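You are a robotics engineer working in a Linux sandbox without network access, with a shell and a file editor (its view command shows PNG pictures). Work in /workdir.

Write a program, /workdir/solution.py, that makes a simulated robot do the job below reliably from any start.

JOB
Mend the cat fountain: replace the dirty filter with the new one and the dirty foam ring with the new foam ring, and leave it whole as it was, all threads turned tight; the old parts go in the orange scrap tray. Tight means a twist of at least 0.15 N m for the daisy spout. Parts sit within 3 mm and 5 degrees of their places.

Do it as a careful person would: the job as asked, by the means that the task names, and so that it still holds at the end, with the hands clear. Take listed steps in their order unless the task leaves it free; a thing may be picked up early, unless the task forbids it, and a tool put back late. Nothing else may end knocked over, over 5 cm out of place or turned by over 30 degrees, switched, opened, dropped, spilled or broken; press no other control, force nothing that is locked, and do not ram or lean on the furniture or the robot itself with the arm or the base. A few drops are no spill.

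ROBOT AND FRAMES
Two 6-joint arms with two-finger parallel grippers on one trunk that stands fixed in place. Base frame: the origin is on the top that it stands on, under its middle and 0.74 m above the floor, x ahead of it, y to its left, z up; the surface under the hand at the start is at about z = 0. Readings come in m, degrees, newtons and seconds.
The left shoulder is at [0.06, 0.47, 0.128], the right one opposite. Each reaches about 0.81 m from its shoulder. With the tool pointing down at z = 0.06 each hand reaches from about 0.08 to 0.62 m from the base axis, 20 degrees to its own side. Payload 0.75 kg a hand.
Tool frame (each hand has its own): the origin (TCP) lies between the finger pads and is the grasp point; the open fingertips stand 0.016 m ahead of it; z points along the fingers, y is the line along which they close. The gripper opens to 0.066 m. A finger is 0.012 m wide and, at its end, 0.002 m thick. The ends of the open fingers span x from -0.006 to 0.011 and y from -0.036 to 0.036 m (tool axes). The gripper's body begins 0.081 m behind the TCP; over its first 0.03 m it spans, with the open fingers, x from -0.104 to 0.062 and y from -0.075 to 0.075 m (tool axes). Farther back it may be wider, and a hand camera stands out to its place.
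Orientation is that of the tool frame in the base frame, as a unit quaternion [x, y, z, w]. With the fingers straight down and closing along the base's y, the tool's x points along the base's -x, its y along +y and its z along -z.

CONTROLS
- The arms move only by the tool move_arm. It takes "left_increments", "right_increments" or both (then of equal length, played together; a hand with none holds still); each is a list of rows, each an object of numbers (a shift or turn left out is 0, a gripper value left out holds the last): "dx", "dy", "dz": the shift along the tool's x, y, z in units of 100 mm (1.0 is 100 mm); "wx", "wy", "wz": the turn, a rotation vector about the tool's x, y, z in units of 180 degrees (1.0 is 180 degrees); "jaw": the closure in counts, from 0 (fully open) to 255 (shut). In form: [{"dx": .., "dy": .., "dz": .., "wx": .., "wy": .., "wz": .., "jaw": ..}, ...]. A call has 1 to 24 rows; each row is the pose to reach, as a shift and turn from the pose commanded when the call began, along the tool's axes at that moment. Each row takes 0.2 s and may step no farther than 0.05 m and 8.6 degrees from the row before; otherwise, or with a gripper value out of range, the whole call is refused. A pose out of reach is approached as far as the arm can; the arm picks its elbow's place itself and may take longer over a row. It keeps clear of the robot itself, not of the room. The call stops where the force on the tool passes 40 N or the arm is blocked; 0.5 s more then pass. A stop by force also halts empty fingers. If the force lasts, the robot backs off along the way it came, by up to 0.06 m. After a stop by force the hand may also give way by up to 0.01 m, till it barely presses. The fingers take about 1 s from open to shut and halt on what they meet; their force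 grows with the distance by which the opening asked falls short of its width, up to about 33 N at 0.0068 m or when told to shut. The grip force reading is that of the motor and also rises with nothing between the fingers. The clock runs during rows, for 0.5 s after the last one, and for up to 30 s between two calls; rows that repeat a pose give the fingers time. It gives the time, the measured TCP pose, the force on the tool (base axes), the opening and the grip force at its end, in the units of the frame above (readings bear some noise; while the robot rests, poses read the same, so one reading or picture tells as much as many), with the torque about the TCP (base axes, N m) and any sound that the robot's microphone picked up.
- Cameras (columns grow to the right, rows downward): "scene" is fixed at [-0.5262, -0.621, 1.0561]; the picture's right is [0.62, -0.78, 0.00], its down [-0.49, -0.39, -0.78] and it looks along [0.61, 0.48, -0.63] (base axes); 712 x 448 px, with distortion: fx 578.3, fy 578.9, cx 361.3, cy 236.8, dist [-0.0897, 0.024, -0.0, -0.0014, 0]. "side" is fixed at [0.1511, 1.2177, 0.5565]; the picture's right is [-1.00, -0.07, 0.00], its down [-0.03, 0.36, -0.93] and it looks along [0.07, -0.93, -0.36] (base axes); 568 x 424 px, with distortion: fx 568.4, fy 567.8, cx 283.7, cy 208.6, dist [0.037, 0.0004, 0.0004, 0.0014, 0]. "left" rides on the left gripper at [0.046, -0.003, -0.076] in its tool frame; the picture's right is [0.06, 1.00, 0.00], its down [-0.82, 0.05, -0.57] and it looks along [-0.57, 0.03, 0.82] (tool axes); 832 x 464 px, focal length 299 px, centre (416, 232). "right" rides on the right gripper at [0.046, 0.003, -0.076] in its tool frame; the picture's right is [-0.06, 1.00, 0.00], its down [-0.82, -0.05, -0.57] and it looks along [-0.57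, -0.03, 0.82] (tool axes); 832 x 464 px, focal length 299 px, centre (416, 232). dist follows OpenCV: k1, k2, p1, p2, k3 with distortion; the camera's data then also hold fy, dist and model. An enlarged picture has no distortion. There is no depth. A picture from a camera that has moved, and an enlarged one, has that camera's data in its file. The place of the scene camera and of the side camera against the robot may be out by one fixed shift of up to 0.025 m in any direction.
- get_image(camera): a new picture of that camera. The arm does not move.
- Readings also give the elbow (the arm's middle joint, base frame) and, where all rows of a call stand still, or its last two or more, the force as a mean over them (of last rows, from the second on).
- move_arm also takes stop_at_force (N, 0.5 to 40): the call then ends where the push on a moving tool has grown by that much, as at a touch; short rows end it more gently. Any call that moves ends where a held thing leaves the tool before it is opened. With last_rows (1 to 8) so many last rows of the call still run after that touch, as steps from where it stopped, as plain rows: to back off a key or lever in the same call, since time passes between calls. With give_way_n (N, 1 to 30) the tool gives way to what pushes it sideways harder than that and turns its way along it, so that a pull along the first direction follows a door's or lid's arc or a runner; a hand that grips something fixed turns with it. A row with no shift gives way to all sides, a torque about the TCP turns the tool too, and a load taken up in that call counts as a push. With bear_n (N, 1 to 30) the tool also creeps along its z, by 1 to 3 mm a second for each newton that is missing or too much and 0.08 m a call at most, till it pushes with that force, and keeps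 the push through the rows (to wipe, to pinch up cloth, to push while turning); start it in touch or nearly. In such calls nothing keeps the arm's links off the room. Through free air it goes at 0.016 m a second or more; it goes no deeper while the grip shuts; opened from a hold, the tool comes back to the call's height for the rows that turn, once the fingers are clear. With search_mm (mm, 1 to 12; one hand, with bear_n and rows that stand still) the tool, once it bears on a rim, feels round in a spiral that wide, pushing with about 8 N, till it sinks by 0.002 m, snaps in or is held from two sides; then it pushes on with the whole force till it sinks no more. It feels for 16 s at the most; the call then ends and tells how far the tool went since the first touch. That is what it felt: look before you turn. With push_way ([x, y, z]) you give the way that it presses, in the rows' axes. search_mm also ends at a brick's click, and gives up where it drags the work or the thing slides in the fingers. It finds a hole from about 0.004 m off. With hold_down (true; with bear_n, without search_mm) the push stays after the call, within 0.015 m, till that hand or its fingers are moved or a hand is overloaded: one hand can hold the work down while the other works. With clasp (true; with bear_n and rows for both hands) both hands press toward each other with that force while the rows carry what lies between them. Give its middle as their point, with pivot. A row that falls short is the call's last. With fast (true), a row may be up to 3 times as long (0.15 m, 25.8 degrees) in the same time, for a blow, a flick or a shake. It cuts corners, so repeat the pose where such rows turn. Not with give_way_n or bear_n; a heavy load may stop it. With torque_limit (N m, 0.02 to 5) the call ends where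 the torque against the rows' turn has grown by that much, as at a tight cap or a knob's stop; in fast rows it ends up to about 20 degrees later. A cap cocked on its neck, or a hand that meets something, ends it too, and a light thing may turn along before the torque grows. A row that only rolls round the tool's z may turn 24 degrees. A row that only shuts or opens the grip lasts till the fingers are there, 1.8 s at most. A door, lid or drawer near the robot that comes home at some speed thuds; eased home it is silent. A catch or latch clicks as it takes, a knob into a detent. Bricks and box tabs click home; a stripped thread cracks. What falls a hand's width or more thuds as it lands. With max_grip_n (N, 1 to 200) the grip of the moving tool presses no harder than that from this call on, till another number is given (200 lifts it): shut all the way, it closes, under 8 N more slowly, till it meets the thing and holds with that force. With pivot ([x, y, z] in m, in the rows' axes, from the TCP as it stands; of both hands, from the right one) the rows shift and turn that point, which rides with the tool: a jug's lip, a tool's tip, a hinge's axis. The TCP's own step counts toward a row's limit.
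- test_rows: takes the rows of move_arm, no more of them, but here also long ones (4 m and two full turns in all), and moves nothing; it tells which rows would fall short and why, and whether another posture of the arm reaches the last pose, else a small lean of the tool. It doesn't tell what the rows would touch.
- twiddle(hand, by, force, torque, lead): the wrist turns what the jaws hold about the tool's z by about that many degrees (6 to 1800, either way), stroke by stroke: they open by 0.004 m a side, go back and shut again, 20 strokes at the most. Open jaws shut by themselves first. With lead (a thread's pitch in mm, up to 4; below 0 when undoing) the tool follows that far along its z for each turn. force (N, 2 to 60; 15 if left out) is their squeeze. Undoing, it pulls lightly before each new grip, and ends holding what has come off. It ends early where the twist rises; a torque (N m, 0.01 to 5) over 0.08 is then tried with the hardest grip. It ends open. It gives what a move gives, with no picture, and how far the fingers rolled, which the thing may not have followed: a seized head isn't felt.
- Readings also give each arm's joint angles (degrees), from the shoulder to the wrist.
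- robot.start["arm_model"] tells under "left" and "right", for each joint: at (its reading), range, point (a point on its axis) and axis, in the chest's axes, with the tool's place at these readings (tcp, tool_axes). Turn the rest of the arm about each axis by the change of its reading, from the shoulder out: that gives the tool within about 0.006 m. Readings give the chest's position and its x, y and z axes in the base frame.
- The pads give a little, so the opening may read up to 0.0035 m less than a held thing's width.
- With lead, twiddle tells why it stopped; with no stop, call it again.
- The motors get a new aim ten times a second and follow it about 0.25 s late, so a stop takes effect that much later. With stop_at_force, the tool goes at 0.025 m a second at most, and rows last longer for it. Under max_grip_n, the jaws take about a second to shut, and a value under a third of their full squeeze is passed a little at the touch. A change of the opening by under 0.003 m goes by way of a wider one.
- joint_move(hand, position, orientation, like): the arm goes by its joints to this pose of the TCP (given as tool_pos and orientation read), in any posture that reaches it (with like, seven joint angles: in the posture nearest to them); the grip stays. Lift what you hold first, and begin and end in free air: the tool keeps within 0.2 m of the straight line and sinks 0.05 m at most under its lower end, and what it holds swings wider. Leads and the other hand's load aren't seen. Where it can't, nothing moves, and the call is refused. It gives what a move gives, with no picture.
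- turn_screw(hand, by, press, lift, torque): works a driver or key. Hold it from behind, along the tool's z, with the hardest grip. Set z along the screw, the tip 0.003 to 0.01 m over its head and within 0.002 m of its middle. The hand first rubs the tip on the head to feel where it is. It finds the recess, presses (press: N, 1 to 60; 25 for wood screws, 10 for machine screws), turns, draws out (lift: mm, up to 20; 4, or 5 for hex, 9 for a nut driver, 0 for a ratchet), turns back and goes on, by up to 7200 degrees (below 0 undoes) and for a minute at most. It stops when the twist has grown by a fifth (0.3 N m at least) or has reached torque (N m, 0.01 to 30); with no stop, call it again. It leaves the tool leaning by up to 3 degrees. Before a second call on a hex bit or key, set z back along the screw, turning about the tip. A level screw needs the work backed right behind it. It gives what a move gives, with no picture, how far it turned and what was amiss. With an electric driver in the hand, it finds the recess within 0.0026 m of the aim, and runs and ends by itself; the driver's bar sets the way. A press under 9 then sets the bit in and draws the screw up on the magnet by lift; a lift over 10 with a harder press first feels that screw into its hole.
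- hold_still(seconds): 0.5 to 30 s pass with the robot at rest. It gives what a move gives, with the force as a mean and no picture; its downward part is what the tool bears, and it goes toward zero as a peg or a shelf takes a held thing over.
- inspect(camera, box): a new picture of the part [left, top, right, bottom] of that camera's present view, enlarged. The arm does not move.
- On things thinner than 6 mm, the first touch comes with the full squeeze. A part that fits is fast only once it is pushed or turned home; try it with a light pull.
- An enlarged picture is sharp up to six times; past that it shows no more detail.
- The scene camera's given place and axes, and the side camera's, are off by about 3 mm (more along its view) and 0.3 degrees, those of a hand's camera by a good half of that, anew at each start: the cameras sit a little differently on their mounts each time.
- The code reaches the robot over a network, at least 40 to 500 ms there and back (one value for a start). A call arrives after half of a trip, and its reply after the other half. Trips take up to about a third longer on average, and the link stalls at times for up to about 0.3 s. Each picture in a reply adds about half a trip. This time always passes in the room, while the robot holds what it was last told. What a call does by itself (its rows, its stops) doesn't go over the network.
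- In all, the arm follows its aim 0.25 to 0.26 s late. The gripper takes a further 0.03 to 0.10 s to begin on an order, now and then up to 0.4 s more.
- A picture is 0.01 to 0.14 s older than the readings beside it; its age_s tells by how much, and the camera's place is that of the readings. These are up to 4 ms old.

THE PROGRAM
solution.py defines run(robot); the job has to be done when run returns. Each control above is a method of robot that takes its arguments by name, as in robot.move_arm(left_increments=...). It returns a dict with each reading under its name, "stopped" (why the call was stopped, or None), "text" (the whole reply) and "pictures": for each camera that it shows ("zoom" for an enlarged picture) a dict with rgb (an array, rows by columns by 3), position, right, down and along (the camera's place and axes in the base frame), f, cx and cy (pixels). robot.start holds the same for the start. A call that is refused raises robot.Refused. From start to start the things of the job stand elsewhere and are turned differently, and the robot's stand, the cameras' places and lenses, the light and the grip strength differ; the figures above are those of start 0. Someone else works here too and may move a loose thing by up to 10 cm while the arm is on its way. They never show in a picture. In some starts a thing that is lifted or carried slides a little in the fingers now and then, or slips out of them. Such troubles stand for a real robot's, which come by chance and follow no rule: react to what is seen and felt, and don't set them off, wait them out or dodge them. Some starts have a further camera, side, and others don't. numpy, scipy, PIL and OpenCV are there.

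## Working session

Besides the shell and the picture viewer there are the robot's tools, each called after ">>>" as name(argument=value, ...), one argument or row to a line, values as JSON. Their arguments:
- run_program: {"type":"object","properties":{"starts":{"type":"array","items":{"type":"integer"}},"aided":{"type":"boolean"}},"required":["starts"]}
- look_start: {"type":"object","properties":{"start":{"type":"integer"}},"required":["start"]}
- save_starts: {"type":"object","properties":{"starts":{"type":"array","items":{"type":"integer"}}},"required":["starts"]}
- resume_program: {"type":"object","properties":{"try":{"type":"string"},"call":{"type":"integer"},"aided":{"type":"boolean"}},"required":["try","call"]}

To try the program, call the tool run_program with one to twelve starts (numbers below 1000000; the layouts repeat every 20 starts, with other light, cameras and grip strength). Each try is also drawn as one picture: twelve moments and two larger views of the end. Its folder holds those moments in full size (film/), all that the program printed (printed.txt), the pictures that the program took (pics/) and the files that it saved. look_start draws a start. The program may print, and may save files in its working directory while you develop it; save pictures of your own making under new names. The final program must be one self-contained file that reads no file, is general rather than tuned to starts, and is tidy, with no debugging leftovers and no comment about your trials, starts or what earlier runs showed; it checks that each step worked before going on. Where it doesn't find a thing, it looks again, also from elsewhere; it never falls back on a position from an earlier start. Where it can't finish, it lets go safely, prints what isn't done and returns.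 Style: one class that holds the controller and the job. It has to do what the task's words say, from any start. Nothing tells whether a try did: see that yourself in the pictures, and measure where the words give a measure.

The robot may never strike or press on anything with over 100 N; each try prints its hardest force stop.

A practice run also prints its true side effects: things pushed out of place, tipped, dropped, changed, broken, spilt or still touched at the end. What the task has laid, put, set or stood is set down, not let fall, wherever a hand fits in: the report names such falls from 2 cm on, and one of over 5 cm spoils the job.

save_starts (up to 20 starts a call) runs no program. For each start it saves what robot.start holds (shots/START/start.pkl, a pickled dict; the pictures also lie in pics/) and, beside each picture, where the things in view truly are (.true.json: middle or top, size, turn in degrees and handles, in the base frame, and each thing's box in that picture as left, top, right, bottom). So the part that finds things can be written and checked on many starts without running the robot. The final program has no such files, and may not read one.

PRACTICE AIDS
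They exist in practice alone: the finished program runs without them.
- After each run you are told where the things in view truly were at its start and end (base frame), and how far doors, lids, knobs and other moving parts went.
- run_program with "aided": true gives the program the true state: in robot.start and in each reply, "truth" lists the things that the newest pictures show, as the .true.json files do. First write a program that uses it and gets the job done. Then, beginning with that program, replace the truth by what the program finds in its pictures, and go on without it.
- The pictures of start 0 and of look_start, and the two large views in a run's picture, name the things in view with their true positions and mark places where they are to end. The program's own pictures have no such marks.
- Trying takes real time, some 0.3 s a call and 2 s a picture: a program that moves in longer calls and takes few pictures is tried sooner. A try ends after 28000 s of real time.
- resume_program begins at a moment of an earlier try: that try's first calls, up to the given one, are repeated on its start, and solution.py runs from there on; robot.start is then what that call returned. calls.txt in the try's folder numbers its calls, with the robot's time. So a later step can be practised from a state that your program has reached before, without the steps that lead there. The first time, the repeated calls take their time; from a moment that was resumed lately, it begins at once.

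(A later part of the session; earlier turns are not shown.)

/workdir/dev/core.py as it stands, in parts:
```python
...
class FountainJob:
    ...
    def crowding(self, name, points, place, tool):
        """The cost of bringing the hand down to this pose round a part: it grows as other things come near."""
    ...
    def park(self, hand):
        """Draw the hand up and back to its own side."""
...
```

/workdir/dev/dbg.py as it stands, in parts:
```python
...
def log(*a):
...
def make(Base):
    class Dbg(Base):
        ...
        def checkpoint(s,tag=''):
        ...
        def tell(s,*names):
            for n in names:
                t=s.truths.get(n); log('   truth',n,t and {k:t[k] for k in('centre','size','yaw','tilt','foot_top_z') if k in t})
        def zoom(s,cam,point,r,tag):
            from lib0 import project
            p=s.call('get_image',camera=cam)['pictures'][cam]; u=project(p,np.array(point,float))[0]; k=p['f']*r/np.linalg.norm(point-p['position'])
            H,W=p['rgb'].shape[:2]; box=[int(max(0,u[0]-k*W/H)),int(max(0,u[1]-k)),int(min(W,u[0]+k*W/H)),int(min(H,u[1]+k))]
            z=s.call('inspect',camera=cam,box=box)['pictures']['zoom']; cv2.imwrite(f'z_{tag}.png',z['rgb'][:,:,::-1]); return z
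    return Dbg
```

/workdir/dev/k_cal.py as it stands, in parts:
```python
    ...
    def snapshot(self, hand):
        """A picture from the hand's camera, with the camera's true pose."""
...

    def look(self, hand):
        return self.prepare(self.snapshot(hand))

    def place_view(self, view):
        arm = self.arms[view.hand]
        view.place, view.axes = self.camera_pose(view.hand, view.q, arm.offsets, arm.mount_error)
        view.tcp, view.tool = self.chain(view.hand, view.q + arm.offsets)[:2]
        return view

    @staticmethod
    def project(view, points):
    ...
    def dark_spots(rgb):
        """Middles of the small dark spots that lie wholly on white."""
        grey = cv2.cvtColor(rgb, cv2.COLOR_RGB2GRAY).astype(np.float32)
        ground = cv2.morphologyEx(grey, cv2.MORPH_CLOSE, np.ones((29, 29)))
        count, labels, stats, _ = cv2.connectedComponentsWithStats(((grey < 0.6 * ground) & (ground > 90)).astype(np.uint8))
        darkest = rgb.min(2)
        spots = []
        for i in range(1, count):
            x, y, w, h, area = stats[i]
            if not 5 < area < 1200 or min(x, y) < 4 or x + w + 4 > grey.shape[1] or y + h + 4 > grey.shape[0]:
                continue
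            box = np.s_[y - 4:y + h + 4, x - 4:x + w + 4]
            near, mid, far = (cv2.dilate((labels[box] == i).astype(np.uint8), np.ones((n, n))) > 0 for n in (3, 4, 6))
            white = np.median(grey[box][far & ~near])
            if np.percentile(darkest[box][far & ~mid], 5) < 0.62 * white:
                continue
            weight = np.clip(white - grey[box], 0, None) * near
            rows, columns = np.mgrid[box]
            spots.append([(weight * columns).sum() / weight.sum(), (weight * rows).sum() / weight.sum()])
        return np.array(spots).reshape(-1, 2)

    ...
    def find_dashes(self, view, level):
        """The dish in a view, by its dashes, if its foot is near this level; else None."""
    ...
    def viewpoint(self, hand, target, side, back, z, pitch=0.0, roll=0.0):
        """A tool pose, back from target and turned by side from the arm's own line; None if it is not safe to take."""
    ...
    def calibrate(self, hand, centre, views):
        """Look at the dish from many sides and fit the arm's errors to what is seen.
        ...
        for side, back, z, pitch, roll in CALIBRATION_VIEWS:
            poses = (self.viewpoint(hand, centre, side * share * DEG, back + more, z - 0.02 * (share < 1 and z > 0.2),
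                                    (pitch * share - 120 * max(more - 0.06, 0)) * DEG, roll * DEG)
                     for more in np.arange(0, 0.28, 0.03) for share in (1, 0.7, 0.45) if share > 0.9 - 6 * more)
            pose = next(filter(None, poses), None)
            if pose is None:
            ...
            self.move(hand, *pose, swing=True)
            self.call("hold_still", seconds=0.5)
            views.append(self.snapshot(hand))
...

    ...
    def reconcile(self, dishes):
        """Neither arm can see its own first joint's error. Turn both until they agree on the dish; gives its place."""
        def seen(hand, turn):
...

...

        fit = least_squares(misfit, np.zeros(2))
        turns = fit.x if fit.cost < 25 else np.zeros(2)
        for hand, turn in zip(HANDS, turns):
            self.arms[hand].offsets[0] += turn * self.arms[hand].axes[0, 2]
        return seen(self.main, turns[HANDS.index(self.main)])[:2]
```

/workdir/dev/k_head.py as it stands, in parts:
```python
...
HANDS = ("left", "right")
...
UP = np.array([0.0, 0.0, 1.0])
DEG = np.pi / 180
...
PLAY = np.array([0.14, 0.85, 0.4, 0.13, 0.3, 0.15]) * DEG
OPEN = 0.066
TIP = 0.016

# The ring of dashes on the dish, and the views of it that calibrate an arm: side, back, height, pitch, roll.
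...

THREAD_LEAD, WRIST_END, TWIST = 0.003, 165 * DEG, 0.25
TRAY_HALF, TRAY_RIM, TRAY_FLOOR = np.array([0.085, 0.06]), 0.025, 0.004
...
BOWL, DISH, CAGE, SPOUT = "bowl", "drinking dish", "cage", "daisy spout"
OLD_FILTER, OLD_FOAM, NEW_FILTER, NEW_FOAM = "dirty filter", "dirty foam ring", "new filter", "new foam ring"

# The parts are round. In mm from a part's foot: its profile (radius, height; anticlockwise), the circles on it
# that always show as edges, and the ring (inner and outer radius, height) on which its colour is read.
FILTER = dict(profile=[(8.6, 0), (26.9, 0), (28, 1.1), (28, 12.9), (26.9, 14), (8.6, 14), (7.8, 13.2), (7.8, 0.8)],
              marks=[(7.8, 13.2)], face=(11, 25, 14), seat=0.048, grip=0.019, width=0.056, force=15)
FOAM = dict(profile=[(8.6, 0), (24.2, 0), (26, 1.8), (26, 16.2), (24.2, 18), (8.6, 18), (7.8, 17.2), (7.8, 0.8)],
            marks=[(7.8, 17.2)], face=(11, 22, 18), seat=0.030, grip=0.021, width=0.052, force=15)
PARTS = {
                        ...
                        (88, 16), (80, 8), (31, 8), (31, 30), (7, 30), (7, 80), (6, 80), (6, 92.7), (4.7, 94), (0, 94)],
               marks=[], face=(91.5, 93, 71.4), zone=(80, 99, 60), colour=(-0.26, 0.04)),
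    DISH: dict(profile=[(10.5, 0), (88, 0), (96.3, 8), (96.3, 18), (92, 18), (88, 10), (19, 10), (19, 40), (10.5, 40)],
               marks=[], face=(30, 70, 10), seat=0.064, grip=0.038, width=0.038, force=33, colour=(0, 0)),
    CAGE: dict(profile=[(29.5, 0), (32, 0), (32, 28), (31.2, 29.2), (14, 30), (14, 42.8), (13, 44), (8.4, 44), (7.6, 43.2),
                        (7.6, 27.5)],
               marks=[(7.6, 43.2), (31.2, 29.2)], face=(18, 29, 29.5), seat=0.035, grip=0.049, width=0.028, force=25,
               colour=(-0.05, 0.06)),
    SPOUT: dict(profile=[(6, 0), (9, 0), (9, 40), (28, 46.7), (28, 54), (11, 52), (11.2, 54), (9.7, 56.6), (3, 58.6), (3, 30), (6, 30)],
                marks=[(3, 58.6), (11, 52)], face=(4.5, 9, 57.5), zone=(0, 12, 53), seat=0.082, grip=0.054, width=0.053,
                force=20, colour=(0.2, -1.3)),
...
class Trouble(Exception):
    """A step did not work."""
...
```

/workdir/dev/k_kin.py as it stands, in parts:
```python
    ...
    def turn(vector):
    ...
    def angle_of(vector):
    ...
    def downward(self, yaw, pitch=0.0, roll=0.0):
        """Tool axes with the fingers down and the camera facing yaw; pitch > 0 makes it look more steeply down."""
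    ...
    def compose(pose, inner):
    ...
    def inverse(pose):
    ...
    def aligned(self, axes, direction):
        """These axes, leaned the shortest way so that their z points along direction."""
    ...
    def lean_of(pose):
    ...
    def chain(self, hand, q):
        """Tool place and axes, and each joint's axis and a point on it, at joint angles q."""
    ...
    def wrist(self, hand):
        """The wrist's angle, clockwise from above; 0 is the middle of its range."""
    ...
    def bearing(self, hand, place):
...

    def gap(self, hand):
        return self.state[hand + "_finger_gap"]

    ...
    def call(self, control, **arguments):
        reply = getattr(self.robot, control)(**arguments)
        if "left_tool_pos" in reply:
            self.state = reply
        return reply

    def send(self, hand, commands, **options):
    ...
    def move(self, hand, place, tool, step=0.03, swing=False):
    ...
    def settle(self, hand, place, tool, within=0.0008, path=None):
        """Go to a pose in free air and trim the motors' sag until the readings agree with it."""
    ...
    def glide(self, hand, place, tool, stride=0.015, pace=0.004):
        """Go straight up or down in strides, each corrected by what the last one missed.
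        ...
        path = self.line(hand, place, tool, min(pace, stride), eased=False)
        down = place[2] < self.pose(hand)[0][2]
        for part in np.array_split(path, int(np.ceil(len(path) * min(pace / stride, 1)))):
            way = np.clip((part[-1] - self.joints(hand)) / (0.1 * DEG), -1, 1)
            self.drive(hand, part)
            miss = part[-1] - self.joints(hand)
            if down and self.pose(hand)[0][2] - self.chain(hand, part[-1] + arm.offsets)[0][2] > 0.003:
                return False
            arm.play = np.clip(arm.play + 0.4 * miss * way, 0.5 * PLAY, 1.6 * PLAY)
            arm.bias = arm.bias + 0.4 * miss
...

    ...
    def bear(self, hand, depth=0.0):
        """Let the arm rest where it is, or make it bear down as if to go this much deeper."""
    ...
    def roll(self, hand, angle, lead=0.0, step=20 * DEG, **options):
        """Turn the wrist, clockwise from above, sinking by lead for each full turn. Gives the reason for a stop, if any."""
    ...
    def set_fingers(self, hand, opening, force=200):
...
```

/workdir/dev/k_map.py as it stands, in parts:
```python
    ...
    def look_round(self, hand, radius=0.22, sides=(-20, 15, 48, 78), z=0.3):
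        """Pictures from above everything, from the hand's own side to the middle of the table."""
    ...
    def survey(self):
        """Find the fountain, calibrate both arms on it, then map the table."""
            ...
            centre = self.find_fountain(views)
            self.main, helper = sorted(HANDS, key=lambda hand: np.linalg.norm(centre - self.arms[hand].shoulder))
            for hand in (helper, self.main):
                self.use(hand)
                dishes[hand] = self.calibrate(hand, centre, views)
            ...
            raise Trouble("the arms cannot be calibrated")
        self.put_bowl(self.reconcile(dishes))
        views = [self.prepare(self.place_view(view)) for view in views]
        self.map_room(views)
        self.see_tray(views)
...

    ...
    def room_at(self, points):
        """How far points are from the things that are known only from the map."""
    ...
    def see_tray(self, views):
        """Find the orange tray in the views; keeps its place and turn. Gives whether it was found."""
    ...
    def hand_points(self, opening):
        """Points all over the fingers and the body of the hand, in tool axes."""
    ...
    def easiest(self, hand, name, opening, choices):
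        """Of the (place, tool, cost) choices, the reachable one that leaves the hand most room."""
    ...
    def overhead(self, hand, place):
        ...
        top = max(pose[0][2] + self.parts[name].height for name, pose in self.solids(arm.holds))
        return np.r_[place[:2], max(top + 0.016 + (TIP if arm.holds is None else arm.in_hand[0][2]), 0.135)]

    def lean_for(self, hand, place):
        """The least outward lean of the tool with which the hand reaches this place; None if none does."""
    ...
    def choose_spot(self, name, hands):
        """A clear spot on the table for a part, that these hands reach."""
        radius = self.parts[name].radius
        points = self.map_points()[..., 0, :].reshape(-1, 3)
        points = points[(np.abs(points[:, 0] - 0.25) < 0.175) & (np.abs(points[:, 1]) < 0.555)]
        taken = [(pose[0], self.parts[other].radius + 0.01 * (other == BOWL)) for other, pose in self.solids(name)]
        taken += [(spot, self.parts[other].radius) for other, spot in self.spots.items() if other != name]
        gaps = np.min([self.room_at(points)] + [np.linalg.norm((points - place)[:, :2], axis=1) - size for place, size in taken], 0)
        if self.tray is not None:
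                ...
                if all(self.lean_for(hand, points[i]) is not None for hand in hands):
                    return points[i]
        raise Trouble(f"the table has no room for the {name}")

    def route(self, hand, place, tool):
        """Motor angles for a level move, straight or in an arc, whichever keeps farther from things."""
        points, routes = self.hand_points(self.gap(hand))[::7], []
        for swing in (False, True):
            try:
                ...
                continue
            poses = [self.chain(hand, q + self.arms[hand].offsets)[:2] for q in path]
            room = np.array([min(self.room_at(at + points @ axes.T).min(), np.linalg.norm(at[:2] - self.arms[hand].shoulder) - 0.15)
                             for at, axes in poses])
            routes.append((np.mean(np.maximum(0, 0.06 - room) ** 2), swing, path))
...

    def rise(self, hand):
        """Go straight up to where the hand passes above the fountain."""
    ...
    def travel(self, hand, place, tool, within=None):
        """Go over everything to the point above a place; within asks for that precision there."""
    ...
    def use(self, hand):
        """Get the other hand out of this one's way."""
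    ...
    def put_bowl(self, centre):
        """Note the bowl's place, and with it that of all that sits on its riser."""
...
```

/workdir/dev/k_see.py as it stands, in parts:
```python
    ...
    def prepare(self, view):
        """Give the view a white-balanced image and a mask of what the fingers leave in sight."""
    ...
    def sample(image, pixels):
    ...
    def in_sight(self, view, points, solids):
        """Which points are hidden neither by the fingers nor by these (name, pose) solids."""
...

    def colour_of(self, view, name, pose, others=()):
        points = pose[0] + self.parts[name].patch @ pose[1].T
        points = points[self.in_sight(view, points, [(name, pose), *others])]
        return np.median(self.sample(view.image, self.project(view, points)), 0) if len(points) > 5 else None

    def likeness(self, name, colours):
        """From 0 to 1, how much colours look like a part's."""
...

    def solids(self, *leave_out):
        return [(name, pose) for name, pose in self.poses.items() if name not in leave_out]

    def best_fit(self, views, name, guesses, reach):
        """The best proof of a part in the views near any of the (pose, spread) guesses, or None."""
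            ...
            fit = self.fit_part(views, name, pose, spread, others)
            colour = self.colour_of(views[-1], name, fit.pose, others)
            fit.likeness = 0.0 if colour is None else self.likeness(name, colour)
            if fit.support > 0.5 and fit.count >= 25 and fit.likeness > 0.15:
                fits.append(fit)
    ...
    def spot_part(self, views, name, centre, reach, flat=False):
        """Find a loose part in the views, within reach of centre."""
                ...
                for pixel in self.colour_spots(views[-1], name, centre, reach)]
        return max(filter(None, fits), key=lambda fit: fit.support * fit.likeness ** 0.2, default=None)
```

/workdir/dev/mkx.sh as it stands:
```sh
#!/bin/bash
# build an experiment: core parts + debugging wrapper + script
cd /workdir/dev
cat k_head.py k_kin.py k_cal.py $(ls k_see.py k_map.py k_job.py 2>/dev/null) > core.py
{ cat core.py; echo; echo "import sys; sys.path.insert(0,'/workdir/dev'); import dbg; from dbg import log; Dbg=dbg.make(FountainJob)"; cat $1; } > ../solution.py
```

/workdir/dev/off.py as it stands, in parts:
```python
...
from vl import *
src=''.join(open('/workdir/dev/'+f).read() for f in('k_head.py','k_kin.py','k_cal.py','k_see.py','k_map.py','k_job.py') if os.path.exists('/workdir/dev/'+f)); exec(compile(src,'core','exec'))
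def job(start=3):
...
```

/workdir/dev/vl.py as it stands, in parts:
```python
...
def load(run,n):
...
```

```bash
cd /workdir/dev; python3 - <<'E'
import re
def sub(f,a,b):
    t=open(f).read(); assert t.count(a)==1,(f,a,t.count(a)); open(f,'w').write(t.replace(a,b))
sub('k_cal.py',"            if np.percentile(darkest[box][far & ~mid], 5) < 0.62 * white:\n                continue\n            weight = np.clip(white - grey[box], 0, None) * near\n",
 "            weight = np.clip(white - grey[box], 0, None) * near\n            if np.percentile(darkest[box][far & ~mid], 5) < 0.62 * white or not weight.any():\n                continue\n")
sub('k_cal.py','''    def look(self, hand):
        return self.prepare(self.snapshot(hand))
''','''    def look(self, hand):
        """A view from the hand at rest, ready to be measured in."""
        arm = self.arms[hand]
        self.call("hold_still", seconds=0.5)
        view = self.prepare(self.snapshot(hand))
        if arm.holds:
            self.poses[arm.holds] = self.compose((view.tcp, view.tool), arm.in_hand)
        return view
''')
sub('k_cal.py','''            poses = (self.viewpoint(hand, centre, side * share * DEG, back + more, z - 0.02 * (share < 1 and z > 0.2),
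                                    (pitch * share - 120 * max(more - 0.06, 0)) * DEG, roll * DEG)
                     for more in np.arange(0, 0.28, 0.03) for share in (1, 0.7, 0.45) if share > 0.9 - 6 * more)
''','''            poses = (self.viewpoint(hand, centre, way * side * share * DEG, back + more, z - 0.02 * (share < 1 and z > 0.2),
                                    (pitch * share - 120 * max(more - 0.06, 0)) * DEG, roll * DEG)
                     for way in (1, -1) for more in np.arange(0, 0.28, 0.03) for share in (1, 0.7, 0.45) if share > 0.9 - 6 * more)
''')
sub('k_cal.py','''        return seen(self.main, turns[HANDS.index(self.main)])[:2]
''','''        return np.mean([seen(hand, turn)[:2] for hand, turn in zip(HANDS, turns)], 0)
''')
sub('k_cal.py','''        turns = fit.x if fit.cost < 25 else np.zeros(2)
''','''        turns = fit.x if fit.cost < 60 else np.zeros(2)
''')
sub('k_map.py','''            self.main, helper = sorted(HANDS, key=lambda hand: np.linalg.norm(centre - self.arms[hand].shoulder))
            for hand in (helper, self.main):
''','''            for hand in self.by_nearness(centre)[::-1]:
''')
sub('k_map.py','''        self.put_bowl(self.reconcile(dishes))
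''','''        self.put_bowl(self.reconcile(dishes))
        self.main = self.by_nearness(self.poses[BOWL][0])[0]
''')
sub('k_kin.py','''    def gap(self, hand):''','''    def by_nearness(self, place):
        return sorted(HANDS, key=lambda hand: np.linalg.norm(place[:2] - self.arms[hand].shoulder))

    def gap(self, hand):''')
sub('k_kin.py','''        reply = getattr(self.robot, control)(**arguments)
''','''        try:
            reply = getattr(self.robot, control)(**arguments)
        except self.robot.Refused as refusal:
            raise Trouble(f"the robot refused a call ({refusal})") from None
''')
sub('k_kin.py','''        down = place[2] < self.pose(hand)[0][2]
        for part in np.array_split(path, int(np.ceil(len(path) * min(pace / stride, 1)))):
''','''        down, trims = place[2] < self.pose(hand)[0][2], [(arm.bias, arm.play)] * 2
        for part in np.array_split(path, int(np.ceil(len(path) * min(pace / stride, 1)))):
''')
sub('k_kin.py','''[0][2] > 0.003:
                return False
''','''[0][2] > TOUCH + 0.1 * stride:
                arm.bias, arm.play = trims[-2]
                self.bear(hand)
                return False
            trims.append((arm.bias, arm.play))
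''')
sub('k_head.py','''OPEN = 0.066
TIP = 0.016
''','''# The fingers' widest opening, their tips' and their pads' lead on the tool's origin, and the lag that tells of a touch.
OPEN, TIP, PAD, TOUCH = 0.066, 0.016, 0.01, 0.0032
''')
sub('k_head.py','''NEW_FOAM = "dirty filter", "dirty foam ring", "new filter", "new foam ring"
''','''NEW_FOAM = "dirty filter", "dirty foam ring", "new filter", "new foam ring"
RINGS = (OLD_FILTER, OLD_FOAM, NEW_FILTER, NEW_FOAM)
''')
sub('k_head.py',"zone=(80, 99, 60), colour=(-0.26, 0.04))","zone=(80, 99, 60), colour=None)")
sub('k_see.py','''            colour = self.colour_of(views[-1], name, fit.pose, others)
            fit.likeness = 0.0 if colour is None else self.likeness(name, colour)
''','''            fit.likeness = max(self.likeness_at(view, name, fit.pose, others) for view in views)
''')
sub('k_see.py','''    def colour_of(self, view, name, pose, others=()):
        points = pose[0] + self.parts[name].patch @ pose[1].T
        points = points[self.in_sight(view, points, [(name, pose), *others])]
        return np.median(self.sample(view.image, self.project(view, points)), 0) if len(points) > 5 else None

''','')
sub('k_see.py','''    def solids(self, *leave_out):''','''    def likeness_at(self, view, name, pose, others):
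        """How much the face of a part, if it lay at this pose, has that part's colour."""
        if self.parts[name].colour is None:
            return 1.0
        points = pose[0] + self.parts[name].patch @ pose[1].T
        points = points[self.in_sight(view, points, [(name, pose), *others])]
        return self.likeness(name, np.median(self.sample(view.image, self.project(view, points)), 0)) if len(points) > 5 else 0.0

    def solids(self, *leave_out):''')
sub('k_see.py','''        return max(filter(None, fits), key=lambda fit: fit.support * fit.likeness ** 0.2, default=None)
''','''        fits = [fit for fit in fits if fit and all(np.linalg.norm((fit.pose[0] - pose[0])[:2]) > 0.025
                                                   for other, pose in self.solids(name, BOWL, *self.stack))]
        return max(fits, key=lambda fit: fit.support * fit.likeness ** 0.2, default=None)
''')
sub('k_map.py','''        """A clear spot on the table for a part, that these hands reach."""
        radius = self.parts[name].radius
''','''        """A clear spot on the table for a part, that these hands reach. It is kept free of other parts from now on."""
        radius, purpose = self.parts[name].radius, name if len(hands) == 1 else "handing over"
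''')
sub('k_map.py','''        taken += [(spot, self.parts[other].radius) for other, spot in self.spots.items() if other != name]
''','''        taken += [spot for other, spot in self.spots.items() if other != purpose]
''')
sub('k_map.py','''                    return points[i]
''','''                    self.spots[purpose] = (points[i], radius)
                    return points[i]
''')
sub('k_map.py','''        points, routes = self.hand_points(self.gap(hand))[::7], []
''','''        arm, points, routes = self.arms[hand], self.hand_points(self.gap(hand))[::7], []
        if arm.holds:
            points = np.vstack([points, arm.in_hand[0] + self.parts[arm.holds].points[::7] @ arm.in_hand[1].T])
''')
sub('k_map.py','''            poses = [self.chain(hand, q + self.arms[hand].offsets)[:2] for q in path]
            room = np.array([min(self.room_at(at + points @ axes.T).min(), np.linalg.norm(at[:2] - self.arms[hand].shoulder) - 0.15)
''','''            poses = [self.chain(hand, q + arm.offsets)[:2] for q in path]
            room = np.array([min(self.room_at(at + points @ axes.T).min(), np.linalg.norm(at[:2] - arm.shoulder) - 0.15)
''')
E
cat > k_job.py <<'E'

    # ---------------------------------------------------------------- keeping track of the parts

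    def note(self, name, pose):
        """Keep a part's measured pose. Its turn about its own axis does not show, and stays as it was."""
        self.poses[name] = (pose[0], self.aligned(self.poses.get(name, pose)[1], pose[1][:, 2]))

    def by_the_bowl(self, name):
        return np.linalg.norm((self.poses[name][0] - self.poses[BOWL][0])[:2]) < 0.108

    def see_bowl(self, view, reach=0.0):
        """Measure the fountain's place, by the dish while that is on, else by the bowl's rim. Gives whether it was seen."""
        if DISH in self.stack:
            found = self.find_dashes(view, self.parts[DISH].seat)
            if found:
                self.put_bowl(found.middle)
        else:
            steps, (place, axes) = np.arange(-reach, reach + 0.001, 0.04), self.poses[BOWL]
            found = self.best_fit([view], BOWL, [((place + [x, y, 0], axes), [0.004, 0.004, 0.0005, 0.2 * DEG])
                                                 for x in steps for y in steps], 0.025)
            if found:
                self.put_bowl(found.pose[0])
        return found is not None

    def see(self, views, name, centre, reach=0.0):
        """Measure a part where it is thought to be or, failing that, within reach of centre. Gives whether it was seen."""
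        if name == BOWL or name in self.stack:
            return self.see_bowl(views[-1]) or (reach > 0 and self.see_bowl(views[-1], reach))
        if name == DISH:
            found = self.find_dashes(views[-1], 0.0)
            if found:
                self.note(name, (np.r_[found.middle, 0], np.eye(3)))
            return found is not None
        found = None
        if name in self.poses:
            spread = [0.004, 0.004, 0.005, 6 * DEG] if self.by_the_bowl(name) else [0.004, 0.004, 0.0015, DEG]
            found = self.best_fit(views, name, [(self.poses[name], spread)], 0.015)
        if reach and (found is None or found.support < 0.75):
            found = max(filter(None, (found, self.spot_part(views, name, centre, reach))), key=lambda fit: fit.support, default=None)
        if found:
            self.note(name, found.pose)
        return found is not None

    def see_held(self, hand):
        """Check that the hand still holds its part, and measure how that sits in the fingers. Gives the view."""
        arm, view = self.arms[hand], self.look(hand)
        name, (place, axes) = arm.holds, self.poses[arm.holds]
        if not self.grips(hand, name):
            raise Trouble(f"the {name} has left the {hand} hand")
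        if name == DISH:
            found = self.find_dashes(view, place[2])
        else:
            spread = [0.002, 0.002, 0.002, (0.3 if name == SPOUT else 4) * DEG]
            found = self.best_fit([view], name, [((place + view.tool[:, 2] * shift, axes), spread)
                                                 for shift in (0, -0.003, 0.003, 0.006)], 0.008)
        if found:
            self.note(name, found.pose)
            arm.in_hand = self.compose(self.inverse((view.tcp, view.tool)), self.poses[name])
        return view

    def grips(self, hand, name):
        return abs(self.gap(hand) - self.parts[name].width + 0.001) < 0.005

    def circle(self, centre):
        """Views of a place from above and from several sides."""
        hand = self.by_nearness(centre)[0]
        for side, back in ((0, 0.05), (60, 0.08), (-60, 0.08), (0, 0.16), (120, 0.06), (-120, 0.06)):
            poses = (self.viewpoint(hand, centre, side * DEG, back + more, 0.19, (8 - 200 * more) * DEG) for more in (0, 0.06, 0.12))
            pose = next(filter(None, poses), None)
            if pose:
                self.travel(hand, *pose)
                yield self.look(hand)

    def search(self, name):
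        """Look for a part where it was last, then in the bowl, then all over the table."""
        for centre in [self.poses[known][0] for known in dict.fromkeys((name, BOWL)) if known in self.poses]:
            for view in self.circle(centre):
                if self.see([view], name, centre, 0.16):
                    return
        for hand in HANDS:
            self.use(hand)
            self.rise(hand)
            for view in self.look_round(hand):
                if self.see([self.prepare(view)], name, view.place, 0.4):
                    return
        raise Trouble(f"the {name} is nowhere to be seen")

    def find_tray(self):
        for centre in [] if self.tray is None else [self.tray[0]]:
            if any(self.see_tray([view]) for view in self.circle(centre)):
                return
        self.tray, views = None, []
        for hand in HANDS:
            self.use(hand)
            self.rise(hand)
            views += map(self.prepare, self.look_round(hand, 0.26))
        if not self.see_tray(views):
            raise Trouble("the scrap tray is nowhere to be seen")

    # ---------------------------------------------------------------- taking and setting down

    def opening_for(self, name):
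        return min(OPEN, self.parts[name].width + 0.012)

    def grasp_pose(self, name, tool):
        part, (foot, axes) = self.parts[name], self.poses[name]
        pads = foot + axes[:, 2] * (part.grip - PAD + 0.004 * abs(tool[:, 0] @ axes[:, 2]))
        return pads - tool @ [0.002 * (name in RINGS), 0, PAD], tool

    def plan_grasp(self, hand, name, lean):
        """The best grasp of a part, with the hand leaning against its axis by lean at least."""
        pitches = np.array([0, -10, 10, -20, 20] if name in RINGS else [0]) * DEG
        tilt = self.aligned(np.eye(3), self.poses[name][1][:, 2] if self.lean_of(self.poses[name]) > 3 * DEG else UP)
        choices = []
        for yaw in self.bearing(hand, self.poses[name][0]) + np.arange(0, 360, 15) * DEG:
            for pitch in pitches[np.abs(pitches) >= min(-lean, pitches.max()) - DEG]:
                place, tool = self.grasp_pose(name, tilt @ self.downward(yaw, pitch))
                choices.append((place, tool, 3 * pitch ** 2 + 0.1 * (pitch > 0) + 2 * self.lean_of((place, tool)) ** 2))
        return self.easiest(hand, name, self.opening_for(name), choices)

    def approach(self, hand, name, lean):
        """Bring the open fingers round a part."""
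        self.set_fingers(hand, OPEN)
        for _ in range(4):
            place, tool = self.plan_grasp(hand, name, lean)
            before, views = self.poses[name], []
            for side in (0,) if name in self.stack or not self.by_the_bowl(name) else (-0.03, 0.03):
                self.travel(hand, place + side * tool[:, 1] * [1, 1, 0], tool)
                views.append(self.look(hand))
            if not self.see(views, name, before[0], 0.12):
                self.search(name)
            elif np.linalg.norm(self.poses[name][0] - before[0]) < 0.006 and self.poses[name][1][:, 2] @ before[1][:, 2] > np.cos(5 * DEG):
                break
        else:
            raise Trouble(f"the {name} does not stay in one place")
        hover = UP * (self.parts[name].height + 0.03 - self.parts[name].grip)
        if self.by_the_bowl(name) and name not in self.stack:
            hover[2] = max(hover[2], 0.1 - place[2])
        self.set_fingers(hand, self.opening_for(name))
        self.settle(hand, self.grasp_pose(name, tool)[0] + hover, tool)
        if name not in self.stack:
            before = self.poses[name][0]
            if not self.see(views + [self.look(hand)], name, before) or np.linalg.norm(self.poses[name][0] - before) > 0.008:
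                raise Trouble(f"the {name} is no longer under the hand")
        place = self.grasp_pose(name, tool)[0]
        if not self.glide(hand, place, tool, stride=0.008) and self.pose(hand)[0][2] > place[2] + 0.005:
            raise Trouble(f"the fingers cannot get round the {name}")

    def close_on(self, hand, name):
        self.set_fingers(hand, 0, self.parts[name].force)
        if not self.grips(hand, name):
            self.set_fingers(hand, self.opening_for(name))
            raise Trouble(f"the fingers missed the {name}")

    def pick(self, hand, name, lean):
        """Take a part and lift it clear."""
        arm, part = self.arms[hand], self.parts[name]
        self.approach(hand, name, lean)
        if name == SPOUT and name in self.stack:
            self.unscrew(hand)
        else:
            self.close_on(hand, name)
        place, tool = self.pose(hand)
        foot, axes = self.compose(self.inverse((place, tool)), self.poses[name])
        arm.holds, arm.in_hand = name, (foot * [1, 0, 1], self.aligned(axes, axes[:, 2] * [1, 0, 1]))
        if self.by_the_bowl(name):
            self.stack = [other for other in self.stack if other != name]
            self.glide(hand, place + UP * max(part.entry - self.poses[name][0][2], 0.005), tool, stride=0.012)
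        self.rise(hand)
        self.see_held(hand)

    def carrying_pose(self, hand, foot, yaw):
        """The tool pose that holds its part upright, turned by yaw, with its foot there."""
        return self.compose((foot, self.turn(UP * yaw)), self.inverse(self.arms[hand].in_hand))

    def plan_setting(self, hand, foot):
        """The best turn in which to set the held part down there; dish and cage keep the one that they had."""
        name, yaws = self.arms[hand].holds, np.arange(-180, 180, 10) * DEG
        choices = [(*self.carrying_pose(hand, foot, yaw), 3 * abs(yaw) * (name in (DISH, CAGE))) for yaw in yaws]
        tool = self.easiest(hand, name, self.opening_for(name), choices)[1]
        return self.angle_of((tool @ self.arms[hand].in_hand[1])[:, 0])

    def lower(self, hand, foot, yaw, start):
        """Lower the held part, from this height of its foot on, until it rests. Gives how far above foot it does."""
        place, tool = self.carrying_pose(hand, foot, yaw)
        self.settle(hand, place + UP * (start - foot[2]), tool)
        self.glide(hand, place - UP * 0.006, tool, stride=0.003)
        return self.pose(hand)[0][2] - place[2]

    def release(self, hand):
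        """Let go of the part where it rests, and go up."""
        arm, (place, tool) = self.arms[hand], self.pose(hand)
        name, arm.holds = arm.holds, None
        self.poses[name] = self.compose((place, tool), arm.in_hand)
        self.bear(hand)
        self.set_fingers(hand, self.opening_for(name))
        self.glide(hand, place + UP * (self.parts[name].height + 0.024 - self.parts[name].grip), tool)
        self.rise(hand)
        self.set_fingers(hand, OPEN)

    def set_down(self, hand, foot):
        """Set the held part down on the table or in the tray."""
        name, yaw = self.arms[hand].holds, self.plan_setting(hand, foot)
        self.travel(hand, *self.carrying_pose(hand, foot, yaw))
        self.see_held(hand)
        self.move(hand, *self.carrying_pose(hand, foot + UP * 0.035, yaw), step=0.02)
        if self.lower(hand, foot, yaw, foot[2] + 0.018) > 0.009:
            self.spots[len(self.spots)] = (foot, self.parts[name].radius)
            raise Trouble(f"something lies where the {name} was to go")
        self.release(hand)
        self.poses[name] = (np.r_[self.poses[name][0][:2], foot[2]], self.aligned(self.poses[name][1], UP))
        if not self.see([self.look(hand)], name, foot, 0.08):
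            self.search(name)

    def lean_between(self, hand, name, goal):
        """The lean with which a hand carries a part from its place to goal; None if it cannot."""
        leans = [self.lean_for(hand, place) for place in (self.poses[name][0], goal)]
        return None if None in leans else min(leans)

    def set_aside(self, name, hands=None):
        """Move a part to a clear spot that these hands reach."""
        hand = self.by_nearness(self.poses[name][0])[0]
        spot = self.choose_spot(name, hands or [hand])
        lean = self.lean_between(hand, name, spot)
        if lean is None:
            raise Trouble(f"the {name} is out of reach")
        self.pick(hand, name, lean)
        self.set_down(hand, spot)

    def fetch(self, name, goal):
        """Take a part in a hand that reaches goal, handing it over by way of the table if need be. Gives that hand."""
        for _ in range(3):
            hands = [self.main] if name in (DISH, SPOUT) else self.by_nearness(goal)
            leans = {hand: self.lean_between(hand, name, goal) for hand in hands}
            hand = max((hand for hand in hands if leans[hand] is not None), key=leans.get, default=None)
            if hand:
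                self.pick(hand, name, leans[hand])
                return hand
            self.set_aside(name, HANDS)
        raise Trouble(f"neither hand can bring the {name} to its place")

    # ---------------------------------------------------------------- the spout's thread

    def unscrew(self, hand):
        """Turn the spout, which stands between the open fingers, until it lifts without the fountain."""
        for stroke in range(9):
            self.roll(hand, WRIST_END - self.wrist(hand))
            self.close_on(hand, SPOUT)
            self.bear(hand, 0.002 * (stroke == 0))
            self.roll(hand, -20 * DEG, step=4 * DEG)
            self.bear(hand)
            stopped = self.roll(hand, -WRIST_END - self.wrist(hand), THREAD_LEAD, step=12 * DEG)
            if stopped:
                raise Trouble(f"the spout does not turn freely ({stopped})")
            if stroke >= 3:
                place, tool = self.pose(hand)
                self.glide(hand, place + UP * 0.008, tool, stride=0.004)
                dish = self.find_dashes(self.look(hand), self.parts[DISH].seat)
                if dish and dish.pose[0][2] < self.parts[DISH].seat + 0.003:
                    self.poses[SPOUT] = (self.pose(hand)[0] - UP * self.parts[SPOUT].grip, np.eye(3))
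                    return
                self.glide(hand, place, tool, stride=0.003)
                self.bear(hand)
            self.set_fingers(hand, OPEN)
        raise Trouble("the spout does not come off")

    def twist(self, hand):
        return self.state[hand + "_moment"][2]

    def tighten(self, hand, idle):
        """Turn on in small steps. Gives whether the twist has risen to tight."""
        for step in range(30):
            if self.wrist(hand) > WRIST_END + 8 * DEG or (step > 14 and self.twist(hand) - idle < 0.06):
                break
            self.roll(hand, 1.5 * DEG)
            self.call("hold_still", seconds=0.5)
            if self.twist(hand) - idle > TWIST:
                return True
        return False

    def screw(self, hand):
        """Turn the spout, which is held on the riser's tip, until it is tight; then open the fingers."""
        turned, twists = 0.0, []
        while turned < 6 * 2 * np.pi:
            if self.wrist(hand) > WRIST_END - 15 * DEG:
                self.bear(hand)
                self.set_fingers(hand, OPEN)
                self.roll(hand, -WRIST_END - self.wrist(hand))
                self.close_on(hand, SPOUT)
            self.bear(hand, 0.002 * (turned < 400 * DEG))
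            before, step = self.wrist(hand), (7 if turned < 700 * DEG else 3.5) * DEG
            stopped = self.roll(hand, min(WRIST_END - before, 23 * step), THREAD_LEAD, step, torque_limit=0.12)
            turned += self.wrist(hand) - before
            if not stopped:
                twists.append(self.twist(hand))
            elif self.tighten(hand, np.median(twists or [0.05])):
                self.set_fingers(hand, OPEN)
                if turned < 600 * DEG:
                    raise Trouble("the spout jams before it is home")
                return
        self.set_fingers(hand, OPEN)
        raise Trouble("the spout's thread does not catch")

    # ---------------------------------------------------------------- the job

    def in_tray(self, name):
        return (np.abs((self.poses[name][0] - self.tray[0]) @ self.tray[1]) < [*(TRAY_HALF - 0.02), 0.025]).all()

    def tray_place(self, hand, name):
        """The end of the tray that is farther from the other old part, else the one nearer to the hand."""
        ends = [self.tray[0] + way * 0.034 * self.tray[1][:, 0] for way in (-1, 1)]
        others = [self.poses[other][0] for other in (OLD_FILTER, OLD_FOAM) if other != name and self.in_tray(other)]
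        return max(ends, key=lambda end: np.linalg.norm(end[:2] - (others[0][:2] if others else self.arms[hand].shoulder)))

    def scrap(self, name):
        """Put an old part in the tray."""
        if self.tray is None:
            self.find_tray()
        if not self.in_tray(name):
            hand = self.fetch(name, self.tray_place(self.by_nearness(self.tray[0])[0], name))
            foot = self.tray_place(hand, name)
            place, tool = self.carrying_pose(hand, foot, self.plan_setting(hand, foot))
            self.travel(hand, place + 0.04 * tool[:, 0] * [1, 1, 0], tool)
            if not self.see_tray([self.see_held(hand)]):
                self.tray = None
                raise Trouble("the scrap tray is not where it was")
            self.set_down(hand, self.tray_place(hand, name))
        if not self.in_tray(name):
            raise Trouble(f"the {name} is not in the tray")

    def slip_on(self, hand):
        """Lower the held part over the riser as far as it goes by itself, feeling round for the way in."""
        name, part = self.arms[hand].holds, self.parts[self.arms[hand].holds]
        rest = THREAD_START if name == SPOUT else part.seat
        yaw = self.plan_setting(hand, self.poses[BOWL][0] + UP * rest)
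        self.travel(hand, *self.carrying_pose(hand, self.poses[BOWL][0], yaw))
        if name == SPOUT:
            yaw += WRIST_END + self.wrist(hand)
            self.roll(hand, -WRIST_END - self.wrist(hand))
        for shift in [0, 0, *(0.0017 * np.exp(np.arange(5) * 0.4j * np.pi)), *(0.0032 * np.exp(np.arange(8) * 0.25j * np.pi))]:
            self.move(hand, *self.carrying_pose(hand, self.poses[BOWL][0] + UP * (part.entry + 0.015), yaw), step=0.008)
            view = self.see_held(hand)
            if name != DISH and not self.see([view], BOWL, None, 0.12):
                raise Trouble("the fountain is not where it was")
            if self.lower(hand, self.poses[BOWL][0] + [np.real(shift), np.imag(shift), rest], yaw, part.entry + 0.012) < 0.004:
                return
            self.glide(hand, *self.carrying_pose(hand, self.poses[BOWL][0] + UP * (part.entry + 0.005), yaw))
        raise Trouble(f"the {name} does not go on")

    def check_seated(self, hand, name):
        """Make sure by eye that the top part sits in its place."""
        part, view = self.parts[name], self.look(hand)
        if not self.see([view], BOWL, None):
            self.search(BOWL)
            view = self.look(hand)
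        seat = self.poses[name]
        if name == DISH:
            found = self.find_dashes(view, part.seat)
        else:
            spread = [0.001, 0.001, 0.003, (1 if name == SPOUT else 3) * DEG]
            found = self.best_fit([view], name, [((seat[0] + UP * rise, seat[1]), spread) for rise in (0, 0.006, 0.012)], 0.003)
        if not found or np.linalg.norm(found.pose[0] - seat[0]) > 0.004 or self.lean_of(found.pose) > (1.2 if name == DISH else 5) * DEG:
            raise Trouble(f"the {name} does not sit in its place")

    def mount(self, name):
        """Put a part on the riser."""
        if name == DISH and not self.see([self.look(self.main)], BOWL, None):
            self.search(BOWL)
        hand = self.fetch(name, self.poses[BOWL][0])
        self.slip_on(hand)
        self.stack.append(name)
        if name == SPOUT:
            self.arms[hand].holds = None
            self.screw(hand)
            self.rise(hand)
        else:
            self.release(hand)
        self.put_bowl(self.poses[BOWL][0])
        self.check_seated(hand, name)

    def gather(self):
        """Find the new parts, and get the filter out of the foam ring's way if it lies in the bowl."""
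        for name in (NEW_FOAM, NEW_FILTER):
            if name not in self.poses:
                self.search(name)

    def clear_bowl(self):
        if self.by_the_bowl(NEW_FILTER):
            self.set_aside(NEW_FILTER)

    def free_hands(self):
        """Set down what is still held, look for what was lost, and raise the open hands."""
        for hand, arm in self.arms.items():
            name = arm.holds
            if name and self.grips(hand, name):
                self.set_down(hand, self.choose_spot(name, [hand]))
            elif not arm.parked:
                arm.holds = None
                self.set_fingers(hand, min(OPEN, self.gap(hand) + 0.012))
                self.rise(hand)
                if name:
                    self.poses[name] = (self.pose(hand)[0] * [1, 1, 0], self.aligned(self.poses[name][1], UP))
                    self.set_fingers(hand, OPEN)
                    self.search(name)

    def attempt(self, step, *arguments):
        for tries in range(1, TRIES + 1):
            try:
                if tries > 1:
                    self.free_hands()
                return step(*arguments)
            except Trouble as trouble:
                if tries == TRIES:
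                    raise
                print(f"Trying again: {trouble}.")

    def plan(self):
        self.survey()
        self.choose_spot(OLD_FILTER, HANDS)
        self.choose_spot(DISH, [self.main])

    def steps(self):
        steps = [("look over the table", self.plan)]
        steps += [(f"take off the {name}", self.set_aside, name) for name in (SPOUT, DISH, CAGE)]
        steps += [("find the new parts", self.gather)]
        steps += [(f"scrap the {name}", self.scrap, name) for name in (OLD_FILTER, OLD_FOAM)]
        steps += [("clear the bowl", self.clear_bowl)]
        return steps + [(f"put on the {name}", self.mount, name) for name in (NEW_FOAM, NEW_FILTER, CAGE, DISH, SPOUT)]
E
python3 - <<'E'
def sub(f,a,b):
    t=open(f).read(); assert t.count(a)==1,(f,a,t.count(a)); open(f,'w').write(t.replace(a,b))
f='/workdir/dev/k_head.py'
sub(f,"seat=0.048, grip","entry=0.094, seat=0.048, grip")
sub(f,"seat=0.030, grip","entry=0.094, seat=0.030, grip")
sub(f,"seat=0.064, grip","entry=0.094, seat=0.064, grip")
sub(f,"seat=0.035, grip","entry=0.094, seat=0.035, grip")
sub(f,"seat=0.082, grip","entry=0.104, seat=0.082, grip")
sub(f,"THREAD_LEAD, WRIST_END, TWIST = 0.003, 165 * DEG, 0.25","THREAD_START, THREAD_LEAD, WRIST_END, TWIST = 0.092, 0.003, 165 * DEG, 0.25\nTRIES = 4")
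f='/workdir/dev/k_map.py'
sub(f,"        return np.r_[place[:2], max(top + 0.016 + (TIP if arm.holds is None else arm.in_hand[0][2]), 0.135)]",
"        return np.r_[place[:2], max(top + 0.016 + (TIP if arm.holds is None else arm.in_hand[0][2]), 0.135, place[2])]")
E
grep -n "overhead" k_*.py | cut -c1-170; python3 -c "
import pickle; d=pickle.load(open('/workdir/runs/018_start6/ck72.pkl','rb'))
for n,t in d['truths'].items(): print(n,t)"
```

```text
k_map.py:160:            if q is not None and self.joints_for(hand, self.overhead(hand, place), tool, q) is not None:
k_map.py:166:    def overhead(self, hand, place):
k_map.py:223:        clear = self.overhead(hand, place)
k_map.py:233:        place = self.overhead(hand, place)
cat fountain {'name': 'cat fountain', 'centre': [0.195, 0.025, 0.047], 'size': [0.192, 0.192, 0.094], 'yaw': -37.0, 'tilt': 0, 'foot_top_z': [0.0, 0.094]}
new foam ring {'name': 'new foam ring', 'centre': [0.126, 0.18, 0.009], 'size': [0.052, 0.052, 0.018], 'yaw': -112.0, 'tilt': 0, 'foot_top_z': [0.0, 0.018]}
new filter {'name': 'new filter', 'centre': [0.156, 0.236, 0.007], 'size': [0.056, 0.056, 0.014], 'yaw': -89.0, 'tilt': 0, 'foot_top_z': [0.0, 0.014]}
drinking dish {'name': 'drinking dish', 'centre': [0.195, 0.025, 0.084], 'size': [0.193, 0.193, 0.04], 'yaw': -37.0, 'tilt': 0, 'foot_top_z': [0.064, 0.104]}
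daisy spout {'name': 'daisy spout', 'centre': [0.195, 0.025, 0.111], 'size': [0.056, 0.056, 0.059], 'yaw': -37.0, 'tilt': 0, 'foot_top_z': [0.082, 0.141]}
orange scrap tray top {'name': 'orange scrap tray', 'top': [0.21, -0.26, 0.004], 'size': [0.158, 0.108], 'yaw': -90.0}
leaflet {'name': 'leaflet', 'centre': [0.486, -0.015, 0.133], 'size': [0.42, 0.193, 0.265], 'yaw': -77.0, 'tilt': 0, 'foot_top_z': [0.0, 0.265]}
orange scrap tray {'name': 'orange scrap tray', 'centre': [0.21, -0.26, 0.013], 'size': [0.17, 0.12, 0.025], 'yaw': -90.0, 'tilt': 0, 'foot_top_z': [0.0, 0.025]}
watering can {'name': 'watering can', 'centre': [0.59, -0.46, 0.106], 'size': [0.321, 0.104, 0.211], 'yaw': -90.0, 'tilt': 0, 'foot_top_z': [0.0, 0.211], 'handles': [[0.59, -0.53, 0.202]]}
small scrubbing brush {'name': 'small scrubbing brush', 'centre': [0.579, 0.503, 0.042], 'size': [0.163, 0.063, 0.084], 'yaw': -75.0, 'tilt': 0, 'foot_top_z': [0.0, 0.084], 'handles': [[0.577, 0.512, 0.075]]}
```

```bash
cd /workdir/dev; python3 - <<'E'
t=open('dbg.py').read()
t=t.replace("    return Dbg\n",'''        TN={'bowl':'cat fountain','cage':'filter cage'}
        def true(s,n):
            t=s.truths.get(s.TN.get(n,n)); return None if t is None else np.r_[t['centre'][:2],t['foot_top_z'][0]]
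        def cmp(s,n,tag=''):
            t=s.true(n); T=s.truths.get(s.TN.get(n,n),{})
            if n in s.poses: log('  ~',tag,n,(s.poses[n][0]*1e3).round(1),'lean %.1f'%np.degrees(s.lean_of(s.poses[n])),'err',None if t is None else ((s.poses[n][0]-t)*1e3).round(1),'true tilt',T.get('tilt'),'yaw',T.get('yaw'))
        def best_fit(s,views,name,guesses,reach):
            f=Base.best_fit(s,views,name,guesses,reach)
            if f or len(guesses)<5: log('  fit',name,len(views),len(guesses),f and ('sup %.2f n %d like %.2f'%(f.support,f.count,f.likeness),(f.pose[0]*1e3).round(1).tolist(),'%.1f'%np.degrees(s.lean_of(f.pose))))
            return f
        def find_dashes(s,v,level):
            f=Base.find_dashes(s,v,level)
            if s.main: log('  dashes',f and (len(f.pixels),(f.pose[0]*1e3).round(1).tolist(),'%.1f'%np.degrees(s.lean_of(f.pose))))
            return f
        def see(s,views,name,*a):
            r=Base.see(s,views,name,*a); s.cmp(name,'see %s'%r); return r
        def see_held(s,h):
            v=Base.see_held(s,h); a=s.arms[h]; s.cmp(a.holds,'held'); log('  in_hand',(a.in_hand[0]*1e3).round(1),np.degrees(a.in_hand[1][:2,2]).round(1)); return v
        def see_tray(s,views):
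            r=Base.see_tray(s,views); t=s.truths.get('orange scrap tray',{}); log('  ~ tray',r,s.tray and (s.tray[0],round(np.degrees(s.angle_of(s.tray[1][:,0])))),t.get('centre'),t.get('yaw')); return r
        def glide(s,h,place,tool,**k):
            r=Base.glide(s,h,place,tool,**k); log('  glide',r,((s.pose(h)[0]-place)*1e3).round(1)); return r
        def lower(s,*a):
            r=Base.lower(s,*a); log('  LOWER %.1f'%(r*1e3)); return r
        def easiest(s,hand,name,opening,choices):
            p,R=Base.easiest(s,hand,name,opening,choices); log('  easiest',hand,name,(p*1e3).round(),'yaw %.0f'%np.degrees(s.angle_of(R[:,1])-np.pi/2),'z',R[:,2].round(2),'crowd %.2f'%s.crowding(name,s.hand_points(opening),p,R)); return p,R
        def free_hands(s):
            import traceback; log('@ RETRY'); Base.free_hands(s)
    for n in('approach','pick','set_down','slip_on','check_seated','search','screw','unscrew','tighten','release','find_tray'):
        def w(s,*a,_n=n,_f=getattr(Base,n),**k):
            log('>',_n,*[x for x in a if isinstance(x,str)],f't={s.state["time_s"]:.0f}')
            try: return _f(s,*a,**k)
            except Exception as e:
                if not getattr(e,'told',0): log('@ TROUBLE in',_n,f'#{s.ncall}',repr(e)); e.told=1
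                raise
        setattr(Dbg,n,w)
    return Dbg
''')
open('dbg.py','w').write(t)
E
cat > x13.py <<'E'
def run(robot):
    import time, traceback
    resume=open('/workdir/dev/resume.txt').read().split() if robot.start['time_s']>1 else None
    s=Dbg(robot,resume and resume[0]); first=getattr(s,'next_step',0); last=int(resume[1]) if resume and len(resume)>1 else 99
    for i,(what,step,*args) in enumerate(s.steps()):
        if i<first or i>last: continue
        log('@ STEP',i,what,f'#{s.ncall} t={s.state["time_s"]:.0f} cpu={time.process_time():.0f}')
        try: s.attempt(step,*args)
        except Exception as e:
            log('@ FAILED',traceback.format_exc()); print('failed',what,repr(e)); return
        s.next_step=i+1; s.checkpoint(what)
    for h in HANDS: s.park(h)
    log('@ DONE',s.state['time_s'],time.process_time())
    for n in ('cat fountain','daisy spout','drinking dish','filter cage','new filter','new foam ring','dirty filter','dirty foam ring'): s.tell(n)
E
./mkx.sh x13.py; python3 -m pyflakes core.py 2>/dev/null; python3 -c "
import ast;ast.parse(open('/workdir/solution.py').read())"
```

```text
(no output)
```

>>> run_program(
  starts=[3],
  aided=true,
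)

```text
start 3: the program ran to its end; ended at 877 s after 471 calls; force stops 0; side effects: none; picture: runs/019_start3/film.png
truly, at the start (base frame, m): cat fountain middle [0.238, 0.094, 0.047], turned -87.0 degrees; new foam ring middle [0.076, 0.19, 0.009], turned -86.0 degrees; new filter middle [0.068, 0.289, 0.007], turned -86.0 degrees; drinking dish middle [0.238, 0.094, 0.084], turned -87.0 degrees; daisy spout middle [0.238, 0.094, 0.111], turned -87.0 degrees; orange scrap tray top [0.21, -0.26, 0.004], turned -90.0 degrees; leaflet middle [0.54, 0.017, 0.133], turned -102.0 degrees; orange scrap tray middle [0.21, -0.26, 0.013], turned -90.0 degrees; small scrubbing brush middle [0.579, 0.503, 0.042], turned -75.0 degrees
truly, at the end (base frame, m): cat fountain middle [0.234, 0.106, 0.047], turned -137.0 degrees; new foam ring middle [0.076, 0.19, 0.009], turned -86.0 degrees; new filter middle [0.068, 0.289, 0.007], turned -86.0 degrees; drinking dish middle [0.234, 0.106, 0.084], turned -138.0 degrees; daisy spout middle [0.234, 0.106, 0.12], turned 80.0 degrees; orange scrap tray top [0.21, -0.26, 0.004], turned -90.0 degrees; leaflet middle [0.54, 0.017, 0.133], turned -102.0 degrees; orange scrap tray middle [0.21, -0.26, 0.013], turned -90.0 degrees; watering can middle [0.59, -0.46, 0.106], turned -90.0 degrees
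Trying again: the spout does not come off.
Trying again: the daisy spout does not stay in one place.
Trying again: the daisy spout does not stay in one place.
failed take off the daisy spout Trouble('the spout does not come off')
```

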